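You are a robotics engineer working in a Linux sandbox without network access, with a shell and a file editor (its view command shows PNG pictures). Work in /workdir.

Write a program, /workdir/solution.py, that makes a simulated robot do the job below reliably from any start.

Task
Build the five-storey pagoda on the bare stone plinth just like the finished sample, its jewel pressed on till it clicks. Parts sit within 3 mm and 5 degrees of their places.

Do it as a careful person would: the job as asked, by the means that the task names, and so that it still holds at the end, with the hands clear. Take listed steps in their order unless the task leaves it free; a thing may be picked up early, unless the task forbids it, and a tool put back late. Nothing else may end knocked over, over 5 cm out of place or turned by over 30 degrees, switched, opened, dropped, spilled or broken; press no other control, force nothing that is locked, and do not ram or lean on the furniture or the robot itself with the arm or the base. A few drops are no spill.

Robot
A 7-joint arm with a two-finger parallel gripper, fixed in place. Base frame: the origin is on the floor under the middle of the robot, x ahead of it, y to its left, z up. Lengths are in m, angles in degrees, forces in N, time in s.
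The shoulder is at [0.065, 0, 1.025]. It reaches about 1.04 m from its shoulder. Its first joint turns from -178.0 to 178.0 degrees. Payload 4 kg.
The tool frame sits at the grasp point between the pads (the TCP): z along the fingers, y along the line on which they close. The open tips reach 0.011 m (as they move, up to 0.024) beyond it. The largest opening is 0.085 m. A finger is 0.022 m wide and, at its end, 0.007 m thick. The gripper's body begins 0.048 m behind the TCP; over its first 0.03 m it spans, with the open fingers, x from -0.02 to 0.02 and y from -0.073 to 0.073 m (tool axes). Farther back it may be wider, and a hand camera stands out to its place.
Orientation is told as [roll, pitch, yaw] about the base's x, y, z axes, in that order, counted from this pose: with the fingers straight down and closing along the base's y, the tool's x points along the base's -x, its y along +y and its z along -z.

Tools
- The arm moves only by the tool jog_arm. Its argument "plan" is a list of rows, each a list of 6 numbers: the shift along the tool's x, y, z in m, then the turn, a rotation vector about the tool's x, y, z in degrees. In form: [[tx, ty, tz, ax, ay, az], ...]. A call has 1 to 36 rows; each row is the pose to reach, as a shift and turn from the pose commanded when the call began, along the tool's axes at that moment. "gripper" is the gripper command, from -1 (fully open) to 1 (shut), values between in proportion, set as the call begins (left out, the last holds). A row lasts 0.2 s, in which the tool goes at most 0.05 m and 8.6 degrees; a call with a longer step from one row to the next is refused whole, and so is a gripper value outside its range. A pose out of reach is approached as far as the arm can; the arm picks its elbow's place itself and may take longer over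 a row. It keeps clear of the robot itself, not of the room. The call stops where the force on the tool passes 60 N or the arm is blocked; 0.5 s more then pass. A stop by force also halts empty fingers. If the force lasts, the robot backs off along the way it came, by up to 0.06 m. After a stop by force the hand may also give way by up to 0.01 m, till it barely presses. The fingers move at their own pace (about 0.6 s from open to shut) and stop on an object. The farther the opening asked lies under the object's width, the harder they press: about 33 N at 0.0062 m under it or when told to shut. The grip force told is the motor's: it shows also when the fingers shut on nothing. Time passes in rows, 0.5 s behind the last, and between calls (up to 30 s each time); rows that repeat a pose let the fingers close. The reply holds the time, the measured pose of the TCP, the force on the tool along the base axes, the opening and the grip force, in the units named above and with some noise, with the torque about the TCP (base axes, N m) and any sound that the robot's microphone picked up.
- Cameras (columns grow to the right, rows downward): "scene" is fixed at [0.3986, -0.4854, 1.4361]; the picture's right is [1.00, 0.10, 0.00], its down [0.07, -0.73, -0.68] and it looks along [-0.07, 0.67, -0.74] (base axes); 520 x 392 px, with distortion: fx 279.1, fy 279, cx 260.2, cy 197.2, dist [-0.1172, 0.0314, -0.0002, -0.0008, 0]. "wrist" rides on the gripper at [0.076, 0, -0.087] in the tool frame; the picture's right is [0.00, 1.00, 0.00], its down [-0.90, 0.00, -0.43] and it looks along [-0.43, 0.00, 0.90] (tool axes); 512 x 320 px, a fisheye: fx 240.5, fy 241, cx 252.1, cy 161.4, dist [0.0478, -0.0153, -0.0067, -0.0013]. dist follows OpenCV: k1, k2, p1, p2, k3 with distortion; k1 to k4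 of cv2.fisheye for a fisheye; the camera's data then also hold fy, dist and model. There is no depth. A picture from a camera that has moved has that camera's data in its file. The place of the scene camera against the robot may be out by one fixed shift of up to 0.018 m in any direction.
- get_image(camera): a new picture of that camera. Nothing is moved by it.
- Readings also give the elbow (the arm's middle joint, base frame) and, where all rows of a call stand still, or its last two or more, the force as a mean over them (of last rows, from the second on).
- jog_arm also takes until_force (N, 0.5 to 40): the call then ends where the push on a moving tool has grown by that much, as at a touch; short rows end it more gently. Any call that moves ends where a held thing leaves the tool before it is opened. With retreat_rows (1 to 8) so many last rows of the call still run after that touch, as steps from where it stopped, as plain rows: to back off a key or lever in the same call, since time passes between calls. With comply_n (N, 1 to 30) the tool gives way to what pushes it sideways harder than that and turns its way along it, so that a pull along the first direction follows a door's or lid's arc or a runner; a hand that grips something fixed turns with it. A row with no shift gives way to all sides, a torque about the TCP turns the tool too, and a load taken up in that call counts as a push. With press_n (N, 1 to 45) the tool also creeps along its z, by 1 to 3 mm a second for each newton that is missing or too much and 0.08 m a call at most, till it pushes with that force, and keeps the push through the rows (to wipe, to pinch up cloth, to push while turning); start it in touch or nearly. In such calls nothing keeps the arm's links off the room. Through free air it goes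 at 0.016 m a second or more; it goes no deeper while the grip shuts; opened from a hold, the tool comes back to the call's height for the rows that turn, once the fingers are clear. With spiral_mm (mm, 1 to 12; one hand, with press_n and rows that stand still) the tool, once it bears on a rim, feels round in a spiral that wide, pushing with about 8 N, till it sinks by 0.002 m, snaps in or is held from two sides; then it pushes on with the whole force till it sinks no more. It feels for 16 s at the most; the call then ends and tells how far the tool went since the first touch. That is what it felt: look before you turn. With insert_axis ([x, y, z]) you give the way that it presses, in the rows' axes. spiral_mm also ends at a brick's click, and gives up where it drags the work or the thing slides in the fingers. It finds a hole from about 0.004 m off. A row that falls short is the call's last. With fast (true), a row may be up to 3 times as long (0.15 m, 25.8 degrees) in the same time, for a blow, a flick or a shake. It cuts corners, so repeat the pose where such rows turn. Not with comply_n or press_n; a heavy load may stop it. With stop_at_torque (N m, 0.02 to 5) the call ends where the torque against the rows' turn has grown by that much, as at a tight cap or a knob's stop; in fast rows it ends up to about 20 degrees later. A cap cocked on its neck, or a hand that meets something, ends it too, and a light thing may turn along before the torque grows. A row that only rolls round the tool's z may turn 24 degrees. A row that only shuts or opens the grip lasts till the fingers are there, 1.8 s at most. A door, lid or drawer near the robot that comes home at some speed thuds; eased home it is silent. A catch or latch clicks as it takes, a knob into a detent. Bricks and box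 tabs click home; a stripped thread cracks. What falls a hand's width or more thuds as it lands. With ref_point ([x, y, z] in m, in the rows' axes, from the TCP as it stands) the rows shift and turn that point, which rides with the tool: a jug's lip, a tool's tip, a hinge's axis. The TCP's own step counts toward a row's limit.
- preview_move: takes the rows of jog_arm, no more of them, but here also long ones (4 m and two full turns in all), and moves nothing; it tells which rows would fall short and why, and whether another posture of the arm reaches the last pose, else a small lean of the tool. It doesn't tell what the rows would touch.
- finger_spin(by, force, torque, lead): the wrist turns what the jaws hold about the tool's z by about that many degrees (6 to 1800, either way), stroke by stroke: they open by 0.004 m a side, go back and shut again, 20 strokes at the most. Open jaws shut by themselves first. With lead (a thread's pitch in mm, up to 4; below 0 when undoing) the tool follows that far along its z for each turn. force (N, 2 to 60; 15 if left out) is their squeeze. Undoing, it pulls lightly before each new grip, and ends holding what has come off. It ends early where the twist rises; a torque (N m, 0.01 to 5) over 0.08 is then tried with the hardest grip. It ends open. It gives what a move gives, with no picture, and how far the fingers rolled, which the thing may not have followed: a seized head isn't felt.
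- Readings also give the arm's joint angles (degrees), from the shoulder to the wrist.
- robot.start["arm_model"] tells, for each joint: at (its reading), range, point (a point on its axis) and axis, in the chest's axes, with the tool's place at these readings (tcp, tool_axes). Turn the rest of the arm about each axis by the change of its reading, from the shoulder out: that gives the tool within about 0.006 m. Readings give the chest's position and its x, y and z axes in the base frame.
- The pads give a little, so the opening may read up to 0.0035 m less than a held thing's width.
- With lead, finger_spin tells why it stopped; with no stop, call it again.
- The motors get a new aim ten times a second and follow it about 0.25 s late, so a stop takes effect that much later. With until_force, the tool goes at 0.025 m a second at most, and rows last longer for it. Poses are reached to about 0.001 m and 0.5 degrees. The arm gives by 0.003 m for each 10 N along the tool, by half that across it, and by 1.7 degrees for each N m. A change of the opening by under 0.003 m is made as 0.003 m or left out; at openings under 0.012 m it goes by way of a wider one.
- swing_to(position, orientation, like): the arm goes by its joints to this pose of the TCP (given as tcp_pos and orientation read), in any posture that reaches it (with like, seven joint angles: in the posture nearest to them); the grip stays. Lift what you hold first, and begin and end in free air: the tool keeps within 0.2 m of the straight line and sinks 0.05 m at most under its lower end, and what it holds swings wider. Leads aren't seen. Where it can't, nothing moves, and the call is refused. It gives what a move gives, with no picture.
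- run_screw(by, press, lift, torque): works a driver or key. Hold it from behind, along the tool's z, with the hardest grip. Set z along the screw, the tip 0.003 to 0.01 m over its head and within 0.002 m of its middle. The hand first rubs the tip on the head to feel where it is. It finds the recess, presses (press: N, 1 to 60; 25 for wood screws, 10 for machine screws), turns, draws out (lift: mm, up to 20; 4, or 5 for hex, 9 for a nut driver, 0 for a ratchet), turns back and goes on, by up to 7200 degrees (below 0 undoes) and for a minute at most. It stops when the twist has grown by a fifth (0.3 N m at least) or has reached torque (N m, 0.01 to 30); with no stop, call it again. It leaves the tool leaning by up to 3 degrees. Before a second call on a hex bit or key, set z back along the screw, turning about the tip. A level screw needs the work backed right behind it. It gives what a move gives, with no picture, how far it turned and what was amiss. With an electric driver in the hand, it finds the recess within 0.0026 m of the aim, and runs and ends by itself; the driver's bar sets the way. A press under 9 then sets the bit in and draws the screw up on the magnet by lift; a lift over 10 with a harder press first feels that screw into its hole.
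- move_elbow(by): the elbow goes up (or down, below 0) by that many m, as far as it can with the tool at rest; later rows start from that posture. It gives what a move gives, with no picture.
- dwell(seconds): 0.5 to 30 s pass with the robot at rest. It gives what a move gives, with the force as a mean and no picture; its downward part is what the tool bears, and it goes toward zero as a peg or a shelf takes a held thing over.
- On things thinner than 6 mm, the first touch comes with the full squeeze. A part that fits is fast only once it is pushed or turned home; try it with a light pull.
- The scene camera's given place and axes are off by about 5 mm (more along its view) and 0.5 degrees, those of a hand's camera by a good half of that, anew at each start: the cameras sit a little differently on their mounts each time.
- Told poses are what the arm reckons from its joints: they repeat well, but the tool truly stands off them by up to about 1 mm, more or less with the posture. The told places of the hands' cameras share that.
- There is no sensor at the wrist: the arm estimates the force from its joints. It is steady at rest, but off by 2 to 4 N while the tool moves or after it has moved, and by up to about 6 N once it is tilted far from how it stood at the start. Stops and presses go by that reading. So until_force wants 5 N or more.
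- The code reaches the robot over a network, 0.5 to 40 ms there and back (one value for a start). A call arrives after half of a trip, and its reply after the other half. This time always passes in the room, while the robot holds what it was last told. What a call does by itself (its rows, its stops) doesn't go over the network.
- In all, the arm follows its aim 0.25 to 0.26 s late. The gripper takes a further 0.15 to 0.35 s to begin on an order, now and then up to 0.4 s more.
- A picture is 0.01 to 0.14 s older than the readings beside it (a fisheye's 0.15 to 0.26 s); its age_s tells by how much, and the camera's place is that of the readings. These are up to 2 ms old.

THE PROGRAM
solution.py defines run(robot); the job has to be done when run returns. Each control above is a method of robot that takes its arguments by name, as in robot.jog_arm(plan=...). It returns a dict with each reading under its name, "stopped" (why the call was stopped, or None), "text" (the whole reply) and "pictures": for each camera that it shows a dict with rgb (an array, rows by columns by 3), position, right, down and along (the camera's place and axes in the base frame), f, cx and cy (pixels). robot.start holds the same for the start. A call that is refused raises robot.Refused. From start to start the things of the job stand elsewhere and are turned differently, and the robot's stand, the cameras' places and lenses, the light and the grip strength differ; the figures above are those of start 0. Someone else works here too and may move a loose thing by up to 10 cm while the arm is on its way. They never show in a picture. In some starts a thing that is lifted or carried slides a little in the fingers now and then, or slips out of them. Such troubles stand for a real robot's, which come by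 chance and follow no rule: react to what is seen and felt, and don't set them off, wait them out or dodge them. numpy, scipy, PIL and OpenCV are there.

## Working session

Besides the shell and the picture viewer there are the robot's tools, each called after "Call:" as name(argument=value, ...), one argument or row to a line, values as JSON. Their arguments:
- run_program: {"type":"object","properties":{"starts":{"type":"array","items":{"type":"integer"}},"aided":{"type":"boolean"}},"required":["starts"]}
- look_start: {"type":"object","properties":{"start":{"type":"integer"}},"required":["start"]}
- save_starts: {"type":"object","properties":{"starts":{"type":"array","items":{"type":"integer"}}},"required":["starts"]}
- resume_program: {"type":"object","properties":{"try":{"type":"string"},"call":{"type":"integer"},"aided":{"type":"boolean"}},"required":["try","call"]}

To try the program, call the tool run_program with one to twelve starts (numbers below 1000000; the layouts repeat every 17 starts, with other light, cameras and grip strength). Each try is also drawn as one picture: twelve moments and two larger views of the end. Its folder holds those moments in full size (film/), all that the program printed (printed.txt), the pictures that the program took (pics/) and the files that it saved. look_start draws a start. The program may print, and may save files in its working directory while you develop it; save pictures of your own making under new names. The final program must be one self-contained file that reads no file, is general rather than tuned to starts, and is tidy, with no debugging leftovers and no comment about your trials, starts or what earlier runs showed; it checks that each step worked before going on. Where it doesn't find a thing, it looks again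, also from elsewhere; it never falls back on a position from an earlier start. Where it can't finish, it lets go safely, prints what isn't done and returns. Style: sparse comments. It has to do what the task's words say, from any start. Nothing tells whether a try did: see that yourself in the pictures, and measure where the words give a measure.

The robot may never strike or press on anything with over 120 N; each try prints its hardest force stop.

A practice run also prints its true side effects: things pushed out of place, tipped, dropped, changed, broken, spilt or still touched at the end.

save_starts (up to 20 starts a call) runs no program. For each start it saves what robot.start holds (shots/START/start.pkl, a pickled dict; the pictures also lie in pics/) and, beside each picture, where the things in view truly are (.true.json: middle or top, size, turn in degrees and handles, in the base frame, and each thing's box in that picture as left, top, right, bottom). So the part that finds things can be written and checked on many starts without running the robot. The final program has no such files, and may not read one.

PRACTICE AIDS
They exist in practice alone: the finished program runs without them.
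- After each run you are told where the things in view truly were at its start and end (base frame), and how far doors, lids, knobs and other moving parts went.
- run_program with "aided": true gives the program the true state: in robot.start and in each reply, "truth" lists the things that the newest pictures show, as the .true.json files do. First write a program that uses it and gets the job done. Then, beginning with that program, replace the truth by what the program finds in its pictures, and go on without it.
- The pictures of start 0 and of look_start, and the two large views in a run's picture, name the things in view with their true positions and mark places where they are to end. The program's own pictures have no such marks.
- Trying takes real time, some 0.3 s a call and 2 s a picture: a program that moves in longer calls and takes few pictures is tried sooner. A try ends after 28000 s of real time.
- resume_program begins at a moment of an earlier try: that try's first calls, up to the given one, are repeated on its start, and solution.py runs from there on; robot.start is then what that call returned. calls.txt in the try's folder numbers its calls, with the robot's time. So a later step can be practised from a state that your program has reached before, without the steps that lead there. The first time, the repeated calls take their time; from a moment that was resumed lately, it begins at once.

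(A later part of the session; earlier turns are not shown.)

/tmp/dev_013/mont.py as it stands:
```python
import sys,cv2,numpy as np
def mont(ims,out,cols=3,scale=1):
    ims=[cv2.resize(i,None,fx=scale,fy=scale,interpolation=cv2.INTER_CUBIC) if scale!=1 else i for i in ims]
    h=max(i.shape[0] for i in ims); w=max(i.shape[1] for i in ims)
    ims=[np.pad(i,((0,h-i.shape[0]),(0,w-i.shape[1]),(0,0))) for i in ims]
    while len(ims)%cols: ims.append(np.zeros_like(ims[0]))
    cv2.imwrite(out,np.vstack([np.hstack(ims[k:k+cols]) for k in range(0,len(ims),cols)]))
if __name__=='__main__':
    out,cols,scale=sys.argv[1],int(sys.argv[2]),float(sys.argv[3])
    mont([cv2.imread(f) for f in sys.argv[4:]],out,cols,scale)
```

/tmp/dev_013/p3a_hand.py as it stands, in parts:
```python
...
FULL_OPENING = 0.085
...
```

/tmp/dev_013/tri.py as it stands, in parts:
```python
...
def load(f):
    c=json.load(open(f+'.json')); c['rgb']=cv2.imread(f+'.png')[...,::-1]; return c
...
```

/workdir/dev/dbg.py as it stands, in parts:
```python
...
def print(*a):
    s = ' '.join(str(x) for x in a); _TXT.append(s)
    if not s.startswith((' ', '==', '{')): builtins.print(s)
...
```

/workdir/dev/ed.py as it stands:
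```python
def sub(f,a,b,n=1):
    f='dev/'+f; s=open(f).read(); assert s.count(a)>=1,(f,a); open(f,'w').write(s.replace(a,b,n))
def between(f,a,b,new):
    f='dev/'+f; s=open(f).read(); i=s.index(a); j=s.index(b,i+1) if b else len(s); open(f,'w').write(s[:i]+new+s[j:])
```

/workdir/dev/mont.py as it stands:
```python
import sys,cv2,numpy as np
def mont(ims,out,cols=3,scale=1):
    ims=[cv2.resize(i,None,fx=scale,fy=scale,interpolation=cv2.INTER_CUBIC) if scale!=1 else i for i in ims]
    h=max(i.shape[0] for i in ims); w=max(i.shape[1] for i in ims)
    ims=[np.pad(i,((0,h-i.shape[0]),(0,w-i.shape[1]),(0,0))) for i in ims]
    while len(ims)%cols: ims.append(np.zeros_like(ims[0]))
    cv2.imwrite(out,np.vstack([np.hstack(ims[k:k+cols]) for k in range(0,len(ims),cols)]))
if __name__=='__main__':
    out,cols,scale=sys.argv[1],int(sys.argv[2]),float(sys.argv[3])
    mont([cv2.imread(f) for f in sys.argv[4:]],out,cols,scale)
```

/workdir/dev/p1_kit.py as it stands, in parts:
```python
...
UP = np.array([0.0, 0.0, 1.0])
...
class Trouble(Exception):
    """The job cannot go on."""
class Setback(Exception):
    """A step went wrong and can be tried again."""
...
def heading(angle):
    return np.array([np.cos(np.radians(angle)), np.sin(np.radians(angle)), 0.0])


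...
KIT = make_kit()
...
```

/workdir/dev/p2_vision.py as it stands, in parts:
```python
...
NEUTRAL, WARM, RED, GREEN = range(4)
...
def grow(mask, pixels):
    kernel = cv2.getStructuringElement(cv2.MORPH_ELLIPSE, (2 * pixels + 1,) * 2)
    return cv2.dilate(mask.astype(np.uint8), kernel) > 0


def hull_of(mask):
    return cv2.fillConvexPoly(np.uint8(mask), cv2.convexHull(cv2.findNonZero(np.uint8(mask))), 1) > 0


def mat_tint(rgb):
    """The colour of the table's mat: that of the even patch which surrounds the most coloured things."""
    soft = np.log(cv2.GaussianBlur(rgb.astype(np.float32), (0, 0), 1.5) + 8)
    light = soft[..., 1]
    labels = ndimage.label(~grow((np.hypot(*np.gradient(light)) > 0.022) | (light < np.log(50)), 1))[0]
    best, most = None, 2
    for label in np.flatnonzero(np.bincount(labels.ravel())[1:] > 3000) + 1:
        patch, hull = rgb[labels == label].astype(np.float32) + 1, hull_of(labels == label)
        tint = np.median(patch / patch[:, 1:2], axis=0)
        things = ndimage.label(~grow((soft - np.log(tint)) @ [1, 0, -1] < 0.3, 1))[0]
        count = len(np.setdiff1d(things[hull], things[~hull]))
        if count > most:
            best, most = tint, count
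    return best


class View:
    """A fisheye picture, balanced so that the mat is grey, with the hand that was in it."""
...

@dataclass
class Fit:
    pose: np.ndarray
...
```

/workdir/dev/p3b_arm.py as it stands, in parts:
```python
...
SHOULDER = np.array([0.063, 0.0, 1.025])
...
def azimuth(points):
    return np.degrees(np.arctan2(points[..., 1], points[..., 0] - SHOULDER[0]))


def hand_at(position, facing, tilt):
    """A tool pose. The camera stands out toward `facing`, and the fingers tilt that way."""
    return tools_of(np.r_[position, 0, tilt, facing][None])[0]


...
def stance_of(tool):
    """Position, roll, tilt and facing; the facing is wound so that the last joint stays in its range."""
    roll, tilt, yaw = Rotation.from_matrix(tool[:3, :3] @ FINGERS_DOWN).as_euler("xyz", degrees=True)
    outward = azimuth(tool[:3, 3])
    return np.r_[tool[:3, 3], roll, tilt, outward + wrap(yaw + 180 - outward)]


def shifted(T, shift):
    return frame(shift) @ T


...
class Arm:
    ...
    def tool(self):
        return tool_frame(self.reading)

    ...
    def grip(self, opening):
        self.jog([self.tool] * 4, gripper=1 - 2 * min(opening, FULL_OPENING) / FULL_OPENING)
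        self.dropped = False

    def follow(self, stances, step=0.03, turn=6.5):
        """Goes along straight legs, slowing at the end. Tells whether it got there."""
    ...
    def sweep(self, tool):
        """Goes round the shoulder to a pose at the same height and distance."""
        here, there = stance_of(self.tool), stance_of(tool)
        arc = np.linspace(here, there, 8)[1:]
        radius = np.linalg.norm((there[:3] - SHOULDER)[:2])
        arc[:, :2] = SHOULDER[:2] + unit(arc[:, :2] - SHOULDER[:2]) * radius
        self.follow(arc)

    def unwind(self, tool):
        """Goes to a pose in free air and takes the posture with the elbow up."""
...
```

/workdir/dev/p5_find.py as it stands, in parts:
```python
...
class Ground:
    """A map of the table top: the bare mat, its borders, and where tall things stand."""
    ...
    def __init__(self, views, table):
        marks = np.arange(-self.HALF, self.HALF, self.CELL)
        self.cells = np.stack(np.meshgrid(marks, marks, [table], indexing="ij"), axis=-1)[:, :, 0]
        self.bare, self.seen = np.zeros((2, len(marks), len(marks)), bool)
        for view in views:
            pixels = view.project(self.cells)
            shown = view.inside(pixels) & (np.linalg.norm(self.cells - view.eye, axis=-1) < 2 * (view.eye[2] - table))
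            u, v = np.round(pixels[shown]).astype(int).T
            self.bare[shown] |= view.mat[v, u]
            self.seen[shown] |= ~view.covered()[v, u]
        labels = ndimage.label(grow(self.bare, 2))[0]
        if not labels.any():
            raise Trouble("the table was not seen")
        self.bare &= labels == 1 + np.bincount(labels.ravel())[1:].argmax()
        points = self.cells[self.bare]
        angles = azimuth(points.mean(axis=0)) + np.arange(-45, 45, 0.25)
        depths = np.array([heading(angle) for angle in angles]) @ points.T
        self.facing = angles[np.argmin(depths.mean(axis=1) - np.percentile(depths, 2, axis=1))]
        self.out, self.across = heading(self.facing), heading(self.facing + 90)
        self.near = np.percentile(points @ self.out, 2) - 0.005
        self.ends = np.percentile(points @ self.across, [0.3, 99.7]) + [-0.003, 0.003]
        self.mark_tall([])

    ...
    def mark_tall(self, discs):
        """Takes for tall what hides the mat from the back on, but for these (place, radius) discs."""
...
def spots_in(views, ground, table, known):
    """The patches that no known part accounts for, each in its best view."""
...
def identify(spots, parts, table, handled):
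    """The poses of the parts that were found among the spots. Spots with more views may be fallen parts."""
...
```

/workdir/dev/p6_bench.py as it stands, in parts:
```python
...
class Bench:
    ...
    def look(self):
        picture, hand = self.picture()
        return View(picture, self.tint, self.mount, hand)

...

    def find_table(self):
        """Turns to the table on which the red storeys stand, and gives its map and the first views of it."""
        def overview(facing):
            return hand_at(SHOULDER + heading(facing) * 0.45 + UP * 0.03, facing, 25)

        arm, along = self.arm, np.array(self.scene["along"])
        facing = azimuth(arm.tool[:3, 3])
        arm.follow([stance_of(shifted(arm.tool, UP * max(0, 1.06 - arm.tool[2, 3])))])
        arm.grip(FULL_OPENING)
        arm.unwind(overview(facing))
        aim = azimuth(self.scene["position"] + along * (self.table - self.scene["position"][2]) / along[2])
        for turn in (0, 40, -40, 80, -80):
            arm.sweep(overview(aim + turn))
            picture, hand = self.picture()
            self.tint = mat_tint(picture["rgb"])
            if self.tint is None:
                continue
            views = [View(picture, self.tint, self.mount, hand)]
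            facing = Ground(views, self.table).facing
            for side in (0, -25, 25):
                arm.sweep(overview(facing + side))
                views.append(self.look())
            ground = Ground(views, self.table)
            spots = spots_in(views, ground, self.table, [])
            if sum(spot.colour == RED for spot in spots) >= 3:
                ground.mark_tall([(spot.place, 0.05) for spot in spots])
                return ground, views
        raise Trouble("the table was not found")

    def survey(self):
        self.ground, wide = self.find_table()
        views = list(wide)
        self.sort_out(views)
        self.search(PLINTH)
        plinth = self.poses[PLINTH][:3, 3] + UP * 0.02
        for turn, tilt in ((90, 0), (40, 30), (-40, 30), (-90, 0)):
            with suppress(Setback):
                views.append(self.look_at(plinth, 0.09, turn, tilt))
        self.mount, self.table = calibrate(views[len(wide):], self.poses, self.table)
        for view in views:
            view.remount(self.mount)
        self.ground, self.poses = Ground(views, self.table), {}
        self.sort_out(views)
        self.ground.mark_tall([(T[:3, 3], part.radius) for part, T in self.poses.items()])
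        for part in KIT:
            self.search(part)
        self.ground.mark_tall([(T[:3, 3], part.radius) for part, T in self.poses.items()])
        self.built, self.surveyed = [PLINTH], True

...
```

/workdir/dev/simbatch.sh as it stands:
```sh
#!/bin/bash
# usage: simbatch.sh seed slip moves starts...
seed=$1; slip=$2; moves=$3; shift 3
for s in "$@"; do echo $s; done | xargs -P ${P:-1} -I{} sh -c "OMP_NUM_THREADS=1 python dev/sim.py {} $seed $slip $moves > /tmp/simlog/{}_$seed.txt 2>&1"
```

```bash
cd /workdir && cat /tmp/simlog/7_41.txt | head -20; cat /tmp/simlog/0_41.txt | head; ls /tmp/sim/7_41 /tmp/sim/0_41; cat dev/sim.py
```

```text
Stopped: the table was not seen.
Not done: put on the largest storey, put on the largest roof, put on the large storey, put on the large roof, put on the medium storey, put on the medium roof, put on the small storey, put on the small roof, put on the smallest storey, put on the smallest roof, put on the spire foot, put on the mast, put on the lotus collar, put on the nine-ring sleeve, put on the flame ornament, put on the jewel, press the jewel home.

RESULT 7 41 tower 1 clicked False off 0.0 t 8 real 0
Stopped: the table was not found.
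Not done: put on the largest storey, put on the largest roof, put on the large storey, put on the large roof, put on the medium storey, put on the medium roof, put on the small storey, put on the small roof, put on the smallest storey, put on the smallest roof, put on the spire foot, put on the mast, put on the lotus collar, put on the nine-ring sleeve, put on the flame ornament, put on the jewel, press the jewel home.

RESULT 0 41 tower 1 clicked False off 0.0 t 85 real 4
/tmp/sim/0_41:
log.pkl
snaps.pkl
state.pkl
trace.txt

/tmp/sim/7_41:
log.pkl
snaps.pkl
state.pkl
trace.txt
# A crude offline stand-in for the robot: flat-shaded pictures, sticky fingers, chance drops. For control flow only.
import sys,os; sys.path.insert(0,os.path.dirname(os.path.abspath(__file__)))
import lib
from lib import *
exec(compile(open(lib.H+'/dbg.py').read(),'dbg.py','exec'),vars(lib))
RGB=dict(wood=(215,190,140),gold=(170,120,30),red=(170,45,30),green=(50,130,100),slate=(62,64,68),stone=(175,175,175),paper=(225,225,222),hand=(25,25,25))
class Refused(Exception): pass
class Sim:
    Refused=Refused
    def __init__(s,start,seed=0,slip=0.0,moves=0.0,events=None):
        s.rng=np.random.default_rng(seed); s.slip=slip; s.moves=moves; s.events=events or {}
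        st=pickle.load(open(f'{lib.H}/../shots/{start}/start.pkl','rb')); s.pic0=st['pictures']['wrist']
        s.tool=tool_frame(st); s.opening=0.085; s.force=0; s.t=0; s.held=None; s.clicked=False; s.notes=[]
        w=s.pic0; s.cam=np.linalg.inv(s.tool)@frame(w['position'],np.array([w[a] for a in('right','down','along')]).T)
        f=f'/tmp/simg{start}.pkl'
        if not os.path.exists(f):
            V=[v for t,v in oldviews(logof(start))]; G=Ground(V,0.73); P=identify(spots_in(V,G,0.73,[]),KIT,0.73); T=truth(start)
            print('layout',start,'missing',[p.name for p in KIT if p not in P],'wrong',[p.name for p in P if p.name in T and np.hypot(*(np.array(T[p.name]['centre'][:2])-P[p][:2,3]))>0.008])
            pickle.dump((G.facing,G.near,G.ends,{p.name:T for p,T in P.items()}),open(f,'wb'))
        s.facing,s.near,s.ends,P=pickle.load(open(f,'rb')); s.out,s.across=heading(s.facing),heading(s.facing+90)
        T=truth(start)
        s.poses={p:upright([*T[p.name]['centre'][:2],0.73],T[p.name]['yaw']) if p.name in T else P.get(p.name,np.eye(4)) for p in KIT}
        for p in KIT:
            if s.poses[p][2,3]==0 or p.name not in T and any(q is not p and np.linalg.norm((U-s.poses[p])[:2,3])<0.02 for q,U in s.poses.items()): s.poses[p]=upright([0.4,0.3,0.73],0); s.notes=[]; s.throw(p,np.eye(4),0.1)
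        s.tower=[PLINTH]
        depth=max(T[:3,3]@s.out+p.radius for p,T in s.poses.items())+0.04; mid=s.ends.mean()
        s.paper=[np.array([s.out*d+s.across*(mid+a)+UP*(0.73+z) for d in(depth,depth+0.2) for a in (a0,a1) for z in(0,0.2)]) for a0,a1 in((-0.45,-0.08),(0.08,0.45))]
        s.rays=None; s.start=dict(s.reply(),pictures=dict(scene=st['pictures']['scene']))
    def reply(s,stopped=None,heard=None):
        e=Rotation.from_matrix(s.tool[:3,:3]@FINGERS_DOWN).as_euler('xyz',degrees=True)
        r={'t':round(s.t,1),'tcp_pos':s.tool[:3,3].round(4).tolist(),'orientation':e.round(1).tolist(),'opening':round(s.opening,4),'gripper_force':s.force,'contact_force':[0,0,0],'joint angles':[0,0,0,0,0,50,0],'stopped':stopped,'text':''}
        if heard: r['heard']=heard
        return r
    def get_image(s,camera):
        C=s.tool@s.cam; p=dict(s.pic0,position=C[:3,3],right=C[:3,0],down=C[:3,1],along=C[:3,2])
        v=View.__new__(View); v.size=np.array([512,320]); v.told=C; v.focus=np.array([p['f'],p['fy']])*2; v.middle=np.array([p['cx'],p['cy']])*2+0.5; v.dist=np.array(p['dist']); v.remount(np.zeros(6))
        v.colour=np.zeros((640,1024)); v.focus/=2; v.middle=(v.middle-0.5)/2
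        g=v.on_level(v.pixels,0.73); v.focus=v.focus*2; v.middle=v.middle*2+0.5
        d,a=g@s.out-s.near,g@s.across
        mat=(d>0)&(d<0.8)&(a>s.ends[0])&(a<s.ends[1])
        im=cv2.resize(np.where(mat[...,None],(140,140,140),(150,150,110)).astype(np.uint8),(1024,640))
        things=[[('paper',b)] for b in s.paper]+[[l for q in s.tower for l in posed(q,s.poses[q])]]+[posed(q,T) for q,T in s.poses.items() if q not in s.tower]
        things.sort(key=lambda L:-np.linalg.norm(L[0][1].mean(0)-v.eye)-(L[0][0]=='paper'))
        L=[l for L in things for l in L if (((l[1]-v.eye)@C[:3,2])>0.01).all()]+[('hand',h) for h in hand_solids(s.tool,s.opening)]
        lab=v.paint([(1+list(RGB).index(m),b) for m,b in L],np.zeros((640,1024),np.uint8))
        im[lab>0]=np.array(list(RGB.values()))[lab[lab>0]-1]
        p['rgb']=cv2.GaussianBlur(cv2.resize(im,(512,320),interpolation=cv2.INTER_AREA),(0,0),0.5)
        return dict(pictures=dict(wrist=p))
    def swing_to(s,position,orientation,like):
        s.tool=tool_frame(dict(tcp_pos=position,orientation=orientation)); return s.reply()
    def low(s,part,T): return min(b[:,2].min() for _,b in posed(part,T))
    def support(s,part,T):
        top=s.tower[-1]; seat=apply(s.poses[top],UP*top.rise); off=np.linalg.norm((T[:3,3]-seat)[:2])
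        if off<0.0025 and KIT.index(part)==len(s.tower): return seat[2],True
        if off<0.02: return max(b[:,2].max() for q in s.tower for _,b in posed(q,s.poses[q])),False
        return 0.73,False
    def free(s,part,xy):
        d,a=np.r_[xy,0]@s.out-s.near,np.r_[xy,0]@s.across
        return 0.04<d<0.26 and s.ends[0]+0.04<a<s.ends[1]-0.04 and all(np.linalg.norm(footing(q,T)[:2,3]-xy)>q.radius+max(part.radius,part.height/2)+0.005 for q,T in s.poses.items() if q is not part)
    def throw(s,part,rest,size):
        xy=s.poses[part][:2,3]
        for k in range(3000):
            to=xy+s.rng.normal(size=2)*size*(1+k/100)
            if s.free(part,to): break
        s.poses[part]=upright([*to,0.73],s.rng.uniform(0,360))@rest
        s.notes.append('t %.0f %s -> %s lean %.0f'%(s.t,part.name,to.round(3),lean_of(rest)))
    def release(s,fall):
        part=s.held[0]; s.held=None; T=s.poses[part]; z,seated=s.support(part,T); gap=s.low(part,T)-z
        if seated and lean_of(T)<5: s.poses[part]=upright([*T[:2,3],z],yaw_of(T)); s.tower.append(part); return
        if fall or z>0.731:
            if not fall: s.notes.append('BAD release of %s'%part.name)
            rests=[np.eye(4)]+part.fallen(); return s.throw(part,rests[s.rng.integers(len(rests))],0.015)
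        if gap>0.004: s.notes.append('BAD drop %.0f mm of %s'%(gap*1000,part.name))
        up=T[2,:3]; rests=[np.eye(4)]+part.fallen()
        if 45<lean_of(T)<135: base=footing(part,T); base[2,3]=0.73; s.poses[part]=base@part.fallen()[0]
        elif lean_of(T)<45: s.poses[part]=upright([*T[:2,3],0.73],yaw_of(T))
        else: s.poses[part]=upright([*T[:2,3],0.73],yaw_of(T))@part.fallen()[-1]
        s.notes.append('t %.0f set down %s lean %.0f gap %.1f'%(s.t,part.name,lean_of(T),gap*1000))
    def shut(s):
        inv=np.linalg.inv(s.tool); s.force=33
        for part,T in s.poses.items():
            for _,b in posed(part,inv@T)[::-1 if part.kind=='roof' or part is MAST and lean_of(T)<45 else 1]:
                lo,hi=b.min(0),b.max(0)
                if lo[0]<0.011 and hi[0]>-0.011 and lo[2]<0.023 and hi[2]>-0.012 and abs(lo[1]+hi[1])/2<0.012 and hi[1]-lo[1]<s.opening+0.003:
                    H=inv@T; H[1,3]-=(lo[1]+hi[1])/2; s.held=part,H; s.opening=part.grip if lean_of(T)<45 else 2*part.half
                    if part in s.tower: s.tower.remove(part)
                    ev=s.events.get(part.name)
                    s.slip_at=s.t+(ev.pop(0) if ev else s.rng.uniform(1,12) if s.rng.random()<s.slip else 1e9); return
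        s.opening=0
    def jog_arm(s,plan,gripper=None,until_force=None):
        plan=np.array(plan); d=np.diff(np.r_[np.zeros((1,6)),plan],axis=0)
        if not 1<=len(plan)<=36 or np.linalg.norm(d[:,:3],axis=1).max()>0.05 or gripper is not None and abs(gripper)>1: raise Refused('step')
        if gripper is not None:
            want=(1-gripper)/2*0.085
            if want<1e-4: s.held or s.shut()
            else:
                if s.held: s.release(False)
                s.opening,s.force=want,0
        T0=s.tool; stop=heard=None
        if s.held is None and len(plan)>12 and s.rng.random()<s.moves:
            loose=[q for q in KIT[1:] if q not in s.tower and lean_of(s.poses[q])<5 and np.linalg.norm(s.poses[q][:3,3]-s.tool[:3,3])>0.15]+[PLINTH]*(len(s.tower)==1)
            if loose: s.throw(loose[0 if s.rng.random()<0.6 else s.rng.integers(len(loose))],np.eye(4),0.04)
        for row in plan:
            new=T0@nudge(np.r_[row[:3],np.radians(row[3:])]); s.t+=0.2
            if Rotation.from_matrix((np.linalg.inv(s.tool)@new)[:3,:3]).magnitude()>np.radians(8.6): raise Refused('turn')
            s.tool=new
            tips=apply(s.tool,np.array([(x,0,tip_reach(s.opening)) for x in(-0.011,0.011)])); sink=0.73-tips[:,2].min()
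            if s.held:
                part=s.held[0]; T=s.tool@s.held[1]; z,seated=s.support(part,T); sink=max(sink,z-s.low(part,T))
                if seated and part is JEWEL and sink>0 and (until_force or 99)>=s.events.get('click',8) and not s.clicked: s.clicked,heard=True,'snap'
            elif JEWEL in s.tower and s.opening==0:
                sink=s.poses[JEWEL][2,3]+JEWEL.height-tips[:,2].mean()
                if sink>0 and (until_force or 99)>=s.events.get('click',8) and not s.clicked: s.clicked,heard=True,'snap'
            if sink>0.0008:
                s.tool=shifted(s.tool,UP*sink); stop='force'
                if until_force is None: s.notes.append('BAD hit t %.0f'%s.t)
            if s.held:
                s.poses[s.held[0]]=s.tool@s.held[1]
                if s.t>s.slip_at: s.release(True); s.opening=0; stop='the thing left the tool'
            if stop: break
        s.t+=0.5
        return s.reply(stop,heard)
if __name__=='__main__':
    import tempfile
    start,seed=int(sys.argv[1]),int(sys.argv[2]); slip,moves=map(float,sys.argv[3:5]); ev=eval(sys.argv[5]) if len(sys.argv)>5 else {}
    d=f'/tmp/sim/{start}_{seed}'; os.makedirs(d,exist_ok=True); os.chdir(d)
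    s=Sim(start,seed,slip,moves,ev); t0=time.time(); lib.run(s)
    print('\n'.join('   '+n for n in s.notes)); off=[np.linalg.norm((s.poses[q]-s.poses[PLINTH])[:2,3]) for q in s.tower]
    print('RESULT',start,seed,'tower',len(s.tower),'clicked',s.clicked,'off %.1f'%(max(off)*1000),'t %.0f real %.0f'%(s.t,time.time()-t0))
```

```bash
cd /workdir && cat dev/t_survey.py; cat dev/dbg.py; sed -n 1,60p dev/lib.py; ls runs | tr '\n' ' '; ls shots | tr '\n' ' '
```

```text
# replays the survey pictures of recorded runs: spots and what they are taken for
import sys; sys.path.insert(0,'dev')
from lib import *
for d in sys.argv[1:]:
    L=pickle.load(open(d+'/log.pkl','rb')); S=pickle.load(open(d+'/state.pkl','rb'))
    n=next((i for i,(t,r,l) in enumerate(L) if 'survey' not in t and i>3),len(L))
    tint=mat_tint(L[0][1]['pictures']['wrist']['rgb'])
    V=[View(r['pictures']['wrist'],tint,S['mount'],hand_solids(tool_frame(l),l['opening'])) for t,r,l in L[:n] if 'search' not in t]
    g=Ground(V[:4],0.73); s4=spots_in(V[:4],g,0.73,[])
    if d.endswith('025_start10'): V=V[:4]
    g=Ground(V,S['table']); sp=spots_in(V,g,S['table'],[]); P=identify([s for s in sp if s.doubt<1.4],KIT,S['table'],set())
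    T=truth(int(d.split('start')[1]))
    stray=[(np.round(s.place[:2],2).tolist(),round(float(g.inset(s.place)),3),s.colour,round(s.doubt,1)) for s in sp if all(np.linalg.norm((s.place-U[:3,3])[:2])>0.025 for U in P.values())]
    print(d[5:],len(V),'wide: red',sum(s.colour==RED for s in s4),'of',len(s4),'missing',[p.name for p in KIT if p not in P],'wrong',[p.name for p in P if p.name in T and np.hypot(*(np.array(T[p.name]['centre'][:2])-P[p][:2,3]))>0.004],'stray',stray)
import pickle, sys, io, builtins
np.set_printoptions(precision=2, suppress=True, linewidth=200)
_TXT = []
def print(*a):
    s = ' '.join(str(x) for x in a); _TXT.append(s)
    if not s.startswith((' ', '==', '{')): builtins.print(s)
def show(T): return '%s %s' % (np.round(T[:3, 3] * 1000, 1), np.round(Rotation.from_matrix(T[:3, :3]).as_euler('xyz', degrees=True), 1))
def report(arm, tag, want=None):
    r = arm.reading
    err = '' if want is None else '%s %s' % ((np.array(r['tcp_pos']) - want[:3, 3]) * 1000, (stance_of(arm.tool) - stance_of(want))[3:])
    extra = {k: v for k, v in r.items() if k not in ('tcp_pos','orientation','contact_force','mean force','opening','gripper_force','stopped','text','t','pictures','truth','wrist_torque','joint angles','elbow','chest position','chest axes') and not k.startswith(('joints allow','stopped'))}
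    print('  ', tag, err, 'F', r['contact_force'], 'open', r['opening'], r['gripper_force'], (r['stopped'] or '')[:45], extra or '')
class Recorder:
    def __init__(s, robot): s.r = robot; s.start = robot.start; s.Refused = robot.Refused; s.last = robot.start; s.log = []; s.n = globals().get('CALL0', 0); s.snaps = {}
    def __getattr__(s, name):
        f = getattr(s.r, name)
        def call(**kw):
            r = f(**kw); s.n += 1
            if name == 'get_image':
                fr = sys._getframe(1); names = []
                while fr is not None and len(names) < 6: names.append(fr.f_code.co_name); fr = fr.f_back
                print('   pic', len(s.log), 'call', s.n)
                s.log.append(('/'.join(names[1:]), {'pictures': {'wrist': r['pictures']['wrist']}, 'truth': r.get('truth'), 'poses': {p.name: T.copy() for p, T in B[0].poses.items()}, 'built': len(B[0].built), 'load': B[0].load and (B[0].load.part.name, B[0].load.hold, B[0].load.sight, B[0].load.quality)}, {k: v for k, v in s.last.items() if k not in ('pictures', 'truth')}))
            elif 'tcp_pos' in r:
                s.last = r
                for l in r['text'].split('\n'):
                    if 'sound' in l or 'heard' in l: print('   SOUND', l)
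            return r
        return call
    def snapshot(s, b):
        g = {k: v for k, v in vars(b.ground).items() if k not in ('cells', 'room')}
        s.snaps[s.n] = pickle.dumps(dict(scene={k: v for k, v in b.scene.items() if k != 'rgb'}, tint=b.tint, mount=b.mount, table=b.table, ground=g, poses={p.name: T for p, T in b.poses.items()}, built=len(b.built), hint=b.hint))
        print('  snap', s.n)
    def save(s, b):
        pickle.dump(s.snaps, open('snaps.pkl', 'wb'))
        pickle.dump(s.log, open('log.pkl', 'wb')); open('trace.txt', 'w').write('\n'.join(_TXT) + '\n')
        pickle.dump(dict(tint=b.tint, mount=b.mount, table=b.table, poses={p.name: T for p, T in b.poses.items()}), open('state.pkl', 'wb'))
B = []
_init = Bench.__init__
def _new(self, robot): _init(self, robot); B.append(self)
Bench.__init__ = _new
import os,pickle,json,glob,sys,time
H=os.path.dirname(os.path.abspath(__file__))
for _f in sorted(glob.glob(H+'/p[0-9]*.py')): exec(compile(open(_f).read(),_f,'exec'))
sys.path.insert(0,H)
def show(T): return '%s %s' % (np.round(T[:3, 3] * 1000, 1), np.round(Rotation.from_matrix(T[:3, :3]).as_euler('xyz', degrees=True), 1))
from mont import mont
def truth(s):
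    T={}
    for c in('scene','wrist'):
        for t in json.load(open(f'{H}/../shots/{s%17}/pics/000_{c}.true.json'))['things']: T[t['name']]=t
    al={'pagoda plinth':'plinth','square spire foot':'spire foot','spire mast':'mast','spire jewel':'jewel'}
    return {al.get(k,k):v for k,v in T.items()}
BY={p.name:p for p in KIT}
def oldviews(f,mount=np.zeros(6),tint=None):
    L=pickle.load(open(f,'rb'))
    if tint is None: tint=mat_tint(L[0][1]['pictures']['wrist']['rgb'])
    return [(t,View(r['pictures']['wrist'],tint,mount,hand_solids(tool_frame(l),l['opening']))) for t,r,l in L]
def overlay(v,layers,T,half=50,sc=3,beneath=(),hidden=()):
    c=v.project(apply(T,np.concatenate([V for m,V in layers[-2:]])).mean(0)); u=np.clip(c.astype(int)-half,0,v.size-2*half)
    im=cv2.resize(np.clip(v.image[u[1]:u[1]+2*half,u[0]:u[0]+2*half,::-1],0,255).astype(np.uint8),None,fx=sc,fy=sc,interpolation=cv2.INTER_CUBIC)
    P=outline(v,[(m,apply(T,V)) for m,V in layers],beneath,v.covered(hidden))[0]
    for p in v.project(P): cv2.circle(im,tuple(int(q) for q in (p-u+0.5)*sc),0 if sc<4 else 1,(255,0,255),-1)
    return im
def logof(s):
    for d in ('007','008','006'):
        f=f'{H}/../runs/{d}_start{s}/log.pkl'
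        if os.path.exists(f): return f
np.set_printoptions(precision=2,suppress=True,linewidth=170)
def runviews(d):
    S=pickle.load(open(d+'/state.pkl','rb')); return S,oldviews(d+'/log.pkl',S['mount'],S['tint'])
def bgr(v): return np.clip(v.image[...,::-1],0,255).astype(np.uint8)
002_start1 003_start0 004_start0 005_start0 006_start11 006_start12 006_start5 007_start0 007_start1 007_start2 007_start3 007_start4 007_start5 007_start6 007_start7 007_start8 008_start10 008_start13 008_start14 008_start15 008_start16 008_start9 009_start0 010_start0 011_start0 012_start0 013_start0 014_start0 015_start0 016_start0 017_start0 018_start0 019_start0 020_start0 021_start1 021_start2 021_start3 022_start1 022_start2 022_start3 023_start2 023_start4 023_start5 023_start6 023_start7 023_start8 024_start8 025_start10 025_start11 025_start12 025_start13 025_start14 025_start15 025_start16 025_start2 025_start9 0 1 10 11 12 13 14 15 16 2 3 4 5 6 7 8 9 
```

```bash
cd /workdir && cat > /tmp/t_tint.py <<'EOF'
import sys; sys.path.insert(0,'dev')
from lib import *
def mat_tint2(rgb, verbose=False):
    soft = np.log(cv2.GaussianBlur(rgb.astype(np.float32), (0, 0), 1.5) + 8)
    light = soft[..., 1]
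    labels = ndimage.label(~grow((np.hypot(*np.gradient(light)) > 0.022) | (light < np.log(50)), 1))[0]
    out=[]
    for label in np.flatnonzero(np.bincount(labels.ravel())[1:] > 3000) + 1:
        patch, hull = rgb[labels == label].astype(np.float32) + 1, hull_of(labels == label)
        tint = np.median(patch / patch[:, 1:2], axis=0)
        things = ndimage.label(~grow((soft - np.log(tint)) @ [1, 0, -1] < 0.3, 1))[0]
        a=np.setdiff1d(things[hull], things[~hull])
        b=np.intersect1d(a, things[grow(labels==label,9)])
        out.append((len(a),len(b),np.round(tint,2).tolist()))
    return sorted(out,reverse=True)
for f in sorted(glob.glob('runs/02[1-5]_start*/log.pkl')+glob.glob('runs/00[78]_start*/log.pkl'))+['/tmp/sim/%d_41/log.pkl'%k for k in (0,1,7,14)]:
    L=pickle.load(open(f,'rb'))
    if not L: continue
    print(f[5:20], mat_tint2(L[0][1]['pictures']['wrist']['rgb'])[:3])
EOF
python /tmp/t_tint.py
```

```text
007_start0/log. [(8, 5, [0.9700000286102295, 1.0, 1.0199999809265137]), (0, 0, [1.100000023841858, 1.0, 0.7200000286102295]), (0, 0, [1.0, 1.0, 0.7799999713897705])]
007_start1/log. [(12, 11, [0.8600000143051147, 1.0, 1.1100000143051147]), (0, 0, [0.9599999785423279, 1.0, 0.8700000047683716]), (0, 0, [0.8799999952316284, 1.0, 0.8899999856948853])]
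007_start2/log. [(12, 6, [0.9100000262260437, 1.0, 1.0399999618530273]), (0, 0, [1.0399999618530273, 1.0, 0.7300000190734863])]
007_start3/log. [(13, 8, [0.9100000262260437, 1.0, 1.0800000429153442]), (0, 0, [1.0299999713897705, 1.0, 0.75]), (0, 0, [0.949999988079071, 1.0, 1.0199999809265137])]
007_start4/log. [(4, 2, [0.9200000166893005, 1.0, 0.9900000095367432]), (0, 0, [1.0499999523162842, 1.0, 0.6899999976158142]), (0, 0, [0.949999988079071, 1.0, 0.7599999904632568])]
007_start5/log. [(12, 8, [0.9399999976158142, 1.0, 1.0499999523162842]), (0, 0, [1.0800000429153442, 1.0, 0.7400000095367432]), (0, 0, [0.9700000286102295, 1.0, 0.8100000023841858])]
007_start6/log. [(7, 4, [0.9700000286102295, 1.0, 1.0199999809265137]), (0, 0, [1.100000023841858, 1.0, 0.7699999809265137]), (0, 0, [1.0099999904632568, 1.0, 0.9700000286102295])]
007_start7/log. [(12, 7, [0.8899999856948853, 1.0, 1.090000033378601]), (3, 0, [1.0099999904632568, 1.0, 0.7900000214576721]), (0, 0, [0.9200000166893005, 1.0, 0.8700000047683716])]
007_start8/log. [(13, 8, [0.949999988079071, 1.0, 1.059999942779541]), (0, 0, [1.0700000524520874, 1.0, 0.75])]
008_start10/log [(8, 5, [0.9399999976158142, 1.0, 1.0499999523162842]), (0, 0, [1.0199999809265137, 1.0, 0.7900000214576721]), (0, 0, [0.9900000095367432, 1.0, 0.9700000286102295])]
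008_start13/log [(15, 9, [0.9800000190734863, 1.0, 1.0]), (0, 0, [1.1100000143051147, 1.0, 0.699999988079071]), (0, 0, [1.0099999904632568, 1.0, 0.7699999809265137])]
008_start14/log [(16, 10, [0.9200000166893005, 1.0, 1.0099999904632568]), (0, 0, [1.059999942779541, 1.0, 0.7200000286102295]), (0, 0, [0.949999988079071, 1.0, 0.800000011920929])]
008_start15/log [(12, 7, [0.9700000286102295, 1.0, 1.0]), (0, 0, [1.159999966621399, 1.0, 0.6399999856948853]), (0, 0, [1.100000023841858, 1.0, 0.7099999785423279])]
008_start16/log [(4, 4, [0.949999988079071, 1.0, 0.9700000286102295]), (0, 0, [1.0, 1.0, 0.8899999856948853]), (0, 0, [0.9800000190734863, 1.0, 0.7599999904632568])]
008_start9/log. [(14, 9, [0.9300000071525574, 1.0, 1.059999942779541]), (0, 0, [1.059999942779541, 1.0, 0.7400000095367432]), (0, 0, [0.9700000286102295, 1.0, 1.0099999904632568])]
021_start1/log. [(14, 9, [0.8500000238418579, 1.0, 1.1100000143051147]), (0, 0, [0.9700000286102295, 1.0, 0.800000011920929]), (0, 0, [0.8799999952316284, 1.0, 0.8899999856948853])]
021_start2/log. [(11, 7, [0.9100000262260437, 1.0, 1.0399999618530273]), (0, 0, [1.0499999523162842, 1.0, 0.7799999713897705]), (0, 0, [0.949999988079071, 1.0, 0.9900000095367432])]
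021_start3/log. [(11, 6, [0.9100000262260437, 1.0, 1.0700000524520874]), (4, 4, [0.8999999761581421, 1.0, 1.0800000429153442]), (0, 0, [0.949999988079071, 1.0, 1.0199999809265137])]
022_start1/log. [(14, 9, [0.8500000238418579, 1.0, 1.1100000143051147]), (0, 0, [0.9700000286102295, 1.0, 0.800000011920929]), (0, 0, [0.8799999952316284, 1.0, 0.8899999856948853])]
022_start2/log. [(12, 8, [0.9100000262260437, 1.0, 1.0399999618530273]), (0, 0, [1.0499999523162842, 1.0, 0.7799999713897705]), (0, 0, [0.949999988079071, 1.0, 0.9900000095367432])]
022_start3/log. [(11, 6, [0.9100000262260437, 1.0, 1.0700000524520874]), (4, 3, [0.8999999761581421, 1.0, 1.0800000429153442]), (0, 0, [0.949999988079071, 1.0, 1.0199999809265137])]
023_start2/log. [(11, 7, [0.9100000262260437, 1.0, 1.0399999618530273]), (0, 0, [1.0499999523162842, 1.0, 0.7799999713897705]), (0, 0, [0.949999988079071, 1.0, 0.9900000095367432])]
023_start4/log. [(6, 4, [0.9200000166893005, 1.0, 1.0099999904632568]), (4, 2, [0.9200000166893005, 1.0, 0.9900000095367432]), (1, 0, [1.0499999523162842, 1.0, 0.6899999976158142])]
023_start5/log. [(15, 10, [0.9399999976158142, 1.0, 1.059999942779541]), (0, 0, [1.0800000429153442, 1.0, 0.7400000095367432])]
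023_start6/log. [(16, 11, [0.9700000286102295, 1.0, 1.0099999904632568]), (0, 0, [1.100000023841858, 1.0, 0.7200000286102295]), (0, 0, [1.0, 1.0, 0.7900000214576721])]
023_start7/log. [(14, 8, [0.8999999761581421, 1.0, 1.090000033378601]), (0, 0, [1.0099999904632568, 1.0, 0.7900000214576721]), (0, 0, [0.9200000166893005, 1.0, 0.8700000047683716])]
023_start8/log. [(15, 8, [0.949999988079071, 1.0, 1.059999942779541]), (0, 0, [1.0700000524520874, 1.0, 0.75]), (0, 0, [0.9900000095367432, 1.0, 1.0099999904632568])]
024_start8/log. [(2, 1, [0.949999988079071, 1.0, 1.0700000524520874]), (0, 0, [1.090000033378601, 1.0, 0.7300000190734863])]
025_start10/log [(16, 10, [0.9399999976158142, 1.0, 1.0499999523162842]), (0, 0, [1.059999942779541, 1.0, 0.7400000095367432]), (0, 0, [0.9700000286102295, 1.0, 1.0099999904632568])]
025_start11/log [(13, 8, [0.9399999976158142, 1.0, 1.0399999618530273]), (0, 0, [1.0700000524520874, 1.0, 0.7400000095367432]), (0, 0, [0.9700000286102295, 1.0, 0.800000011920929])]
025_start12/log [(16, 8, [0.9399999976158142, 1.0, 1.0]), (0, 0, [1.0700000524520874, 1.0, 0.7099999785423279]), (0, 0, [0.9800000190734863, 1.0, 0.949999988079071])]
025_start13/log [(15, 9, [0.9800000190734863, 1.0, 1.0]), (0, 0, [1.1200000047683716, 1.0, 0.6899999976158142]), (0, 0, [1.0099999904632568, 1.0, 0.7699999809265137])]
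025_start14/log [(16, 10, [0.9200000166893005, 1.0, 1.0099999904632568]), (0, 0, [1.059999942779541, 1.0, 0.7300000190734863]), (0, 0, [0.949999988079071, 1.0, 0.800000011920929])]
025_start15/log [(9, 5, [0.9800000190734863, 1.0, 1.0]), (0, 0, [1.0800000429153442, 1.0, 0.7900000214576721]), (0, 0, [1.0299999713897705, 1.0, 0.9200000166893005])]
025_start16/log [(14, 9, [0.949999988079071, 1.0, 0.9599999785423279]), (1, 1, [0.949999988079071, 1.0, 0.9700000286102295]), (0, 0, [1.0700000524520874, 1.0, 0.6600000262260437])]
025_start2/log. [(11, 7, [0.9100000262260437, 1.0, 1.0399999618530273]), (0, 0, [1.0499999523162842, 1.0, 0.7799999713897705]), (0, 0, [0.949999988079071, 1.0, 0.9900000095367432])]
025_start9/log. [(14, 9, [0.9200000166893005, 1.0, 1.059999942779541]), (0, 0, [1.059999942779541, 1.0, 0.7400000095367432]), (0, 0, [0.9700000286102295, 1.0, 1.0099999904632568])]
sim/0_41/log.pk [(12, 12, [1.0, 1.0, 0.75]), (1, 1, [1.0, 1.0, 1.0]), (0, 0, [1.0, 1.0, 0.9900000095367432])]
sim/1_41/log.pk [(19, 19, [1.0, 1.0, 0.7400000095367432]), (1, 1, [1.0, 1.0, 1.0]), (0, 0, [1.0, 1.0, 0.9900000095367432])]
sim/7_41/log.pk [(16, 10, [1.0, 1.0, 0.9200000166893005]), (0, 0, [1.0, 1.0, 0.9900000095367432])]
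sim/14_41/log.p [(11, 11, [1.0, 1.0, 0.7900000214576721]), (1, 1, [1.0, 1.0, 1.0]), (0, 0, [1.0, 1.0, 0.9900000095367432])]
```

```bash
cd /workdir && python - <<'EOF'
import sys
sys.path.insert(0,'dev')
from ed import *
sub('p5_find.py','raise Trouble("the table was not seen")','raise Setback("the table was not seen")')
between('p6_bench.py','    def find_table(self):','    def survey(self):','''    def view_table(self, facing):
        """Gives a map of the table that is in view from here, and the views of it, if red storeys stand on it."""
        self.arm.sweep(overview(facing))
        picture, hand = self.picture()
        self.tint = mat_tint(picture["rgb"])
        views = [View(picture, self.tint, self.mount, hand)]
        facing = Ground(views, self.table).facing
        for side in (0, -25, 25):
            self.arm.sweep(overview(facing + side))
            views.append(self.look())
        ground = Ground(views, self.table)
        spots = spots_in(views, ground, self.table, [])
        if sum(spot.colour == RED for spot in spots) < 3:
            raise Setback("no storeys in view")
        ground.mark_tall([(spot.place, 0.05) for spot in spots])
        return ground, views

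    def find_table(self):
        arm, along = self.arm, np.array(self.scene["along"])
        arm.follow([stance_of(shifted(arm.tool, UP * max(0, 1.06 - arm.tool[2, 3])))])
        arm.grip(FULL_OPENING)
        arm.unwind(overview(azimuth(arm.tool[:3, 3])))
        aim = azimuth(self.scene["position"] + along * (self.table - self.scene["position"][2]) / along[2])
        for turn in (0, 40, -40, 80, -80):
            with suppress(Setback):
                return self.view_table(aim + turn)
        raise Trouble("the table was not found")

''')
sub('p6_bench.py','''@dataclass
class Load:''','''def overview(facing):
    return hand_at(SHOULDER + heading(facing) * 0.45 + UP * 0.03, facing, 25)


@dataclass
class Load:''')
sub('p2_vision.py','''            best, most = tint, count
    return best''','''            best, most = tint, count
    if best is None:
        raise Setback("the mat was not seen")
    return best''')
sub('sim.py','(150,150,110)','(105,105,80)')
sub('sim.py','identify(spots_in(V,G,0.73,[]),KIT,0.73)','identify(spots_in(V,G,0.73,[]),KIT,0.73,set())')
EOF
sed -n '/def view_table/,/def survey/p' dev/p6_bench.py | tail -20; python dev/build.py;  (time P=2 dev/simbatch.sh 41 0.3 0.03 0 1 7 14) 2>&1 | tail -3; grep -h -E "RESULT|Stopped|BAD|Traceback" /tmp/simlog/{0,1,7,14}_41.txt
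```

```text
            views.append(self.look())
        ground = Ground(views, self.table)
        spots = spots_in(views, ground, self.table, [])
        if sum(spot.colour == RED for spot in spots) < 3:
            raise Setback("no storeys in view")
        ground.mark_tall([(spot.place, 0.05) for spot in spots])
        return ground, views

    def find_table(self):
        arm, along = self.arm, np.array(self.scene["along"])
        arm.follow([stance_of(shifted(arm.tool, UP * max(0, 1.06 - arm.tool[2, 3])))])
        arm.grip(FULL_OPENING)
        arm.unwind(overview(azimuth(arm.tool[:3, 3])))
        aim = azimuth(self.scene["position"] + along * (self.table - self.scene["position"][2]) / along[2])
        for turn in (0, 40, -40, 80, -80):
            with suppress(Setback):
                return self.view_table(aim + turn)
        raise Trouble("the table was not found")

    def survey(self):
1665 lines
real	1m21.202s
user	2m31.821s
sys	0m3.101s
   BAD hit t 739
RESULT 0 41 tower 17 clicked True off 0.6 t 996 real 41
RESULT 1 41 tower 17 clicked True off 1.3 t 571 real 35
RESULT 7 41 tower 17 clicked True off 0.6 t 580 real 40
RESULT 14 41 tower 17 clicked True off 1.0 t 719 real 39
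```

```bash
cd /workdir && cat /tmp/simlog/0_41.txt; grep -n -B22 -A12 "force" /tmp/sim/0_41/trace.txt | grep -B22 -A12 "go .*force" | cut -c1-170
```

```text
calib [-0.09  0.05  0.27  0.19  0.45  0.12  0.09] rms 0.17707344830594435 52 sway 0.029123976380621176
Trying again: the small roof slipped out.
Trying again: the spire foot slipped out.
Trying again: the spire foot had fallen over.
Trying again: the spire foot had fallen over.
Trying again: the spire foot had fallen over.
Trying again: the spire foot had fallen over.
Trying again: the spire foot had fallen over.
Trying again: the spire foot had fallen over.
Trying again: the spire foot had fallen over.
Trying again: the spire foot had fallen over.
Trying again: the spire foot had fallen over.
Trying again: the mast slipped out.
Trying again: the mast had fallen over.
Trying again: the jewel slipped out.
The pagoda is built and its jewel has clicked home.
   t 350 spire foot -> [0.79 0.03] lean 90
   t 382 set down spire foot lean 90 gap 0.0
   t 417 set down spire foot lean 90 gap 0.0
   t 451 set down spire foot lean 90 gap 0.0
   t 486 set down spire foot lean 90 gap 0.0
   t 521 set down spire foot lean 90 gap 0.0
   t 556 set down spire foot lean 90 gap 0.0
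   t 591 set down spire foot lean 90 gap 0.0
   t 622 spire foot -> [0.74 0.09] lean 90
   t 654 spire foot -> [0.77 0.09] lean 0
   t 714 mast -> [0.55 0.3 ] lean 98
   BAD hit t 739
   t 750 set down mast lean 12 gap 0.0
RESULT 0 41 tower 17 clicked True off 0.6 t 996 real 41
```

```bash
cd /workdir && awk '/== spire foot/{c++} c>=1 && c<=4' /tmp/sim/0_41/trace.txt | grep -v "pic \|snap" | cut -c1-170 | sed -n 12,100p;  awk '/== mast/{c++} c==2' /tmp/sim/0_41/trace.txt | grep -v "pic \|snap" | cut -c1-170 | head -30
```

```text
   carry 2 z 0.294 clutter 0.0/24
   go [ 0.52  0.31  1.02  0.   14.   31.92] 1 [0, 0, 0, 0, 0, 50, 0] the thing left the tool
Trying again: the spire foot slipped out.
   go [ 0.73  0.03  0.89  0.   10.    2.66] 1 [0, 0, 0, 0, 0, 50, 0] 
   go [  0.76   0.05   0.84   0.    10.   -37.89] 1 [0, 0, 0, 0, 0, 50, 0] 
   go [ 0.76  0.    0.84  0.   10.   42.11] 1 [0, 0, 0, 0, 0, 50, 0] 
   match spire foot 0.60 q 0.44 lean 0 [784.1  26.6 730.1] [ 0.  0. -2.]
   match spire foot 0.97 q 0.95 lean 90 [784.6  26.5 730.3] [ 0.   0.  -1.9]
  sorted 1 1 1 ['spire foot']
== spire foot 363.7
  turn plan 12.2 [ 0.78  0.03  0.76  0.   10.   -1.93] [ 0.76  0.08  0.76  0.   10.    6.55]
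   go [ 0.78  0.03  0.84  0.   10.   -1.93] 1 [0, 0, 0, 0, 0, 50, 0] 
  fit [784.7  26.5 730.5] [ 0.   0.  -2.2] 0.93 1.00 67
   go [ 0.78  0.03  0.82 -0.   10.   -2.24] 1 [0, 0, 0, 0, 0, 50, 0] 
   down [-0.02 -0.09  0.02] [ 0.   -0.    0.04] F [0, 0, 0] open 0.0397 0  
  fit [785.   26.6 730.6] [ 0.   0.  -1.9] 0.98 0.99 121
   shut  F [0, 0, 0] open 0.0257 33  
   go [ 0.78  0.03  0.8   0.   10.   -2.2 ] 1 [0, 0, 0, 0, 0, 50, 0] 
   carry 2 z 0.072 clutter 0.0/3
   go [ 0.76  0.08  0.8   0.   10.    6.55] 1 [0, 0, 0, 0, 0, 50, 0] 
   set down [0.   0.   0.15] [ 0.    0.   -0.05] F [0, 0, 0] open 0.0257 33 force 
Trying again: the spire foot had fallen over.
   go [ 0.72  0.07  0.89  0.   10.    6.55] 1 [0, 0, 0, 0, 0, 50, 0] 
   go [  0.74   0.11   0.84   0.    10.   -53.47] 1 [0, 0, 0, 0, 0, 50, 0] 
   go [ 0.74  0.06  0.84  0.   10.   46.53] 1 [0, 0, 0, 0, 0, 50, 0] 
   match spire foot 0.59 q 0.45 lean 0 [763.3  80.3 730.1] [0.  0.  6.5]
   match spire foot 0.97 q 0.95 lean 90 [763.7  80.4 730.3] [0.  0.  6.7]
  sorted 1 1 1 ['spire foot']
== spire foot 398.7
  turn plan 12.0 [ 0.76  0.08  0.76  0.   10.    6.66] [ 0.76  0.08  0.76  0.   10.    6.55]
   go [ 0.76  0.08  0.84  0.   10.    6.66] 1 [0, 0, 0, 0, 0, 50, 0] 
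  fit [763.7  80.3 730.5] [0.  0.  6.6] 0.93 1.00 67
   go [ 0.76  0.08  0.82 -0.   10.    6.59] 1 [0, 0, 0, 0, 0, 50, 0] 
   down [0.05 0.09 0.02] [ 0.   -0.    0.01] F [0, 0, 0] open 0.0397 0  
  fit [764.   80.4 730.6] [0.  0.  6.8] 0.99 0.99 120
   shut  F [0, 0, 0] open 0.0257 33  
   go [ 0.76  0.08  0.8   0.   10.    6.6 ] 1 [0, 0, 0, 0, 0, 50, 0] 
   carry 2 z 0.072 clutter 0.0/1
   go [ 0.76  0.08  0.8   0.   10.    6.55] 1 [0, 0, 0, 0, 0, 50, 0] 
   set down [0.   0.   0.14] [ 0.    0.   -0.05] F [0, 0, 0] open 0.0257 33 force 
Trying again: the spire foot had fallen over.
   go [ 0.72  0.07  0.89  0.   10.    6.55] 1 [0, 0, 0, 0, 0, 50, 0] 
   go [  0.74   0.11   0.84   0.    10.   -53.47] 1 [0, 0, 0, 0, 0, 50, 0] 
   go [ 0.74  0.06  0.84  0.   10.   46.53] 1 [0, 0, 0, 0, 0, 50, 0] 
   match spire foot 0.61 q 0.44 lean 0 [763.2  80.3 730.1] [0.  0.  7.1]
   match spire foot 0.96 q 0.95 lean 90 [763.5  80.4 730.3] [0.  0.  6.7]
  sorted 1 1 1 ['spire foot']
== spire foot 433.5
  turn plan 12.0 [ 0.76  0.08  0.76  0.   10.    6.73] [ 0.76  0.08  0.76  0.   10.    6.55]
   go [ 0.76  0.08  0.84  0.   10.    6.73] 1 [0, 0, 0, 0, 0, 50, 0] 
  fit [763.5  80.3 730.5] [0.  0.  6.5] 0.93 1.00 67
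   go [ 0.76  0.08  0.82 -0.   10.    6.53] 1 [0, 0, 0, 0, 0, 50, 0] 
   down [-0.01 -0.01 -0.08] [ 0.   -0.   -0.03] F [0, 0, 0] open 0.0397 0  
  fit [763.9  80.4 730.6] [0.  0.  6.9] 0.98 0.99 121
   shut  F [0, 0, 0] open 0.0257 33  
   go [ 0.76  0.08  0.8   0.   10.    6.5 ] 1 [0, 0, 0, 0, 0, 50, 0] 
   carry 2 z 0.072 clutter 0.0/1
   go [ 0.76  0.08  0.8   0.   10.    6.55] 1 [0, 0, 0, 0, 0, 50, 0] 
   set down [0.   0.   0.05] [0.   0.   0.05] F [0, 0, 0] open 0.0257 33 force 
Trying again: the spire foot had fallen over.
   go [ 0.72  0.07  0.89  0.   10.    6.55] 1 [0, 0, 0, 0, 0, 50, 0] 
   go [  0.74   0.11   0.84  -0.    10.   -53.47] 1 [0, 0, 0, 0, 0, 50, 0] 
   go [ 0.74  0.06  0.84  0.   10.   46.53] 1 [0, 0, 0, 0, 0, 50, 0] 
   match spire foot 0.60 q 0.45 lean 0 [763.3  80.4 730.1] [0.  0.  6.9]
   match spire foot 0.97 q 0.95 lean 90 [763.7  80.4 730.3] [0.  0.  6.7]
  sorted 1 1 1 ['spire foot']
== mast 729.4
  turn plan 2.1 [  0.53   0.29   0.76  -0.   -25.    45.92] [  0.56   0.32   0.75  -0.    61.5  107.78]
   go [  0.53   0.29   0.84   0.   -25.    45.92] 1 [0, 0, 0, 0, 0, 50, 0] 
  fit [544.7 304.6 729.3] [ 0.   0.  45.9] 0.94 0.99 158
   go [  0.53   0.29   0.82  -0.   -25.    45.91] 1 [0, 0, 0, 0, 0, 50, 0] 
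   down [0.01 0.06 0.02] [ 0.   -0.   -0.01] F [0, 0, 0] open 0.0375 0  
  fit [544.8 304.8 729.2] [ 0.   0.  45.9] 0.95 0.99 202
   shut  F [0, 0, 0] open 0.0235 33 force 
   go [  0.53   0.29   0.8    0.   -25.    45.9 ] 1 [0, 0, 0, 0, 0, 50, 0] 
   carry 2 z 0.068 clutter 0.0/9
   go [  0.56   0.32   0.8   -0.    61.5  107.78] 1 [0, 0, 0, 0, 0, 50, 0] 
   set down [0.   0.   0.14] [ 0.   -0.   -0.08] F [0, 0, 0] open 0.0235 33 force 
Trying again: the mast had fallen over.
   go [ 0.53  0.28  0.89  0.   10.   52.78] 1 [0, 0, 0, 0, 0, 50, 0] 
   go [  0.54   0.34   0.85   0.     0.   -25.95] 3 [0, 0, 0, 0, 0, 50, 0] 
   go [ 0.55  0.32  0.85  0.    0.   74.05] 3 [0, 0, 0, 0, 0, 50, 0] 
   match mast 0.96 q 0.94 lean 0 [555.6 333.6 730.1] [0. 0. 0.]
   match mast 0.31 q 0.15 lean 98 [530.4 344.5 729.2] [  0.    0.  156.6]
  sorted 1 1 1 ['mast']
```

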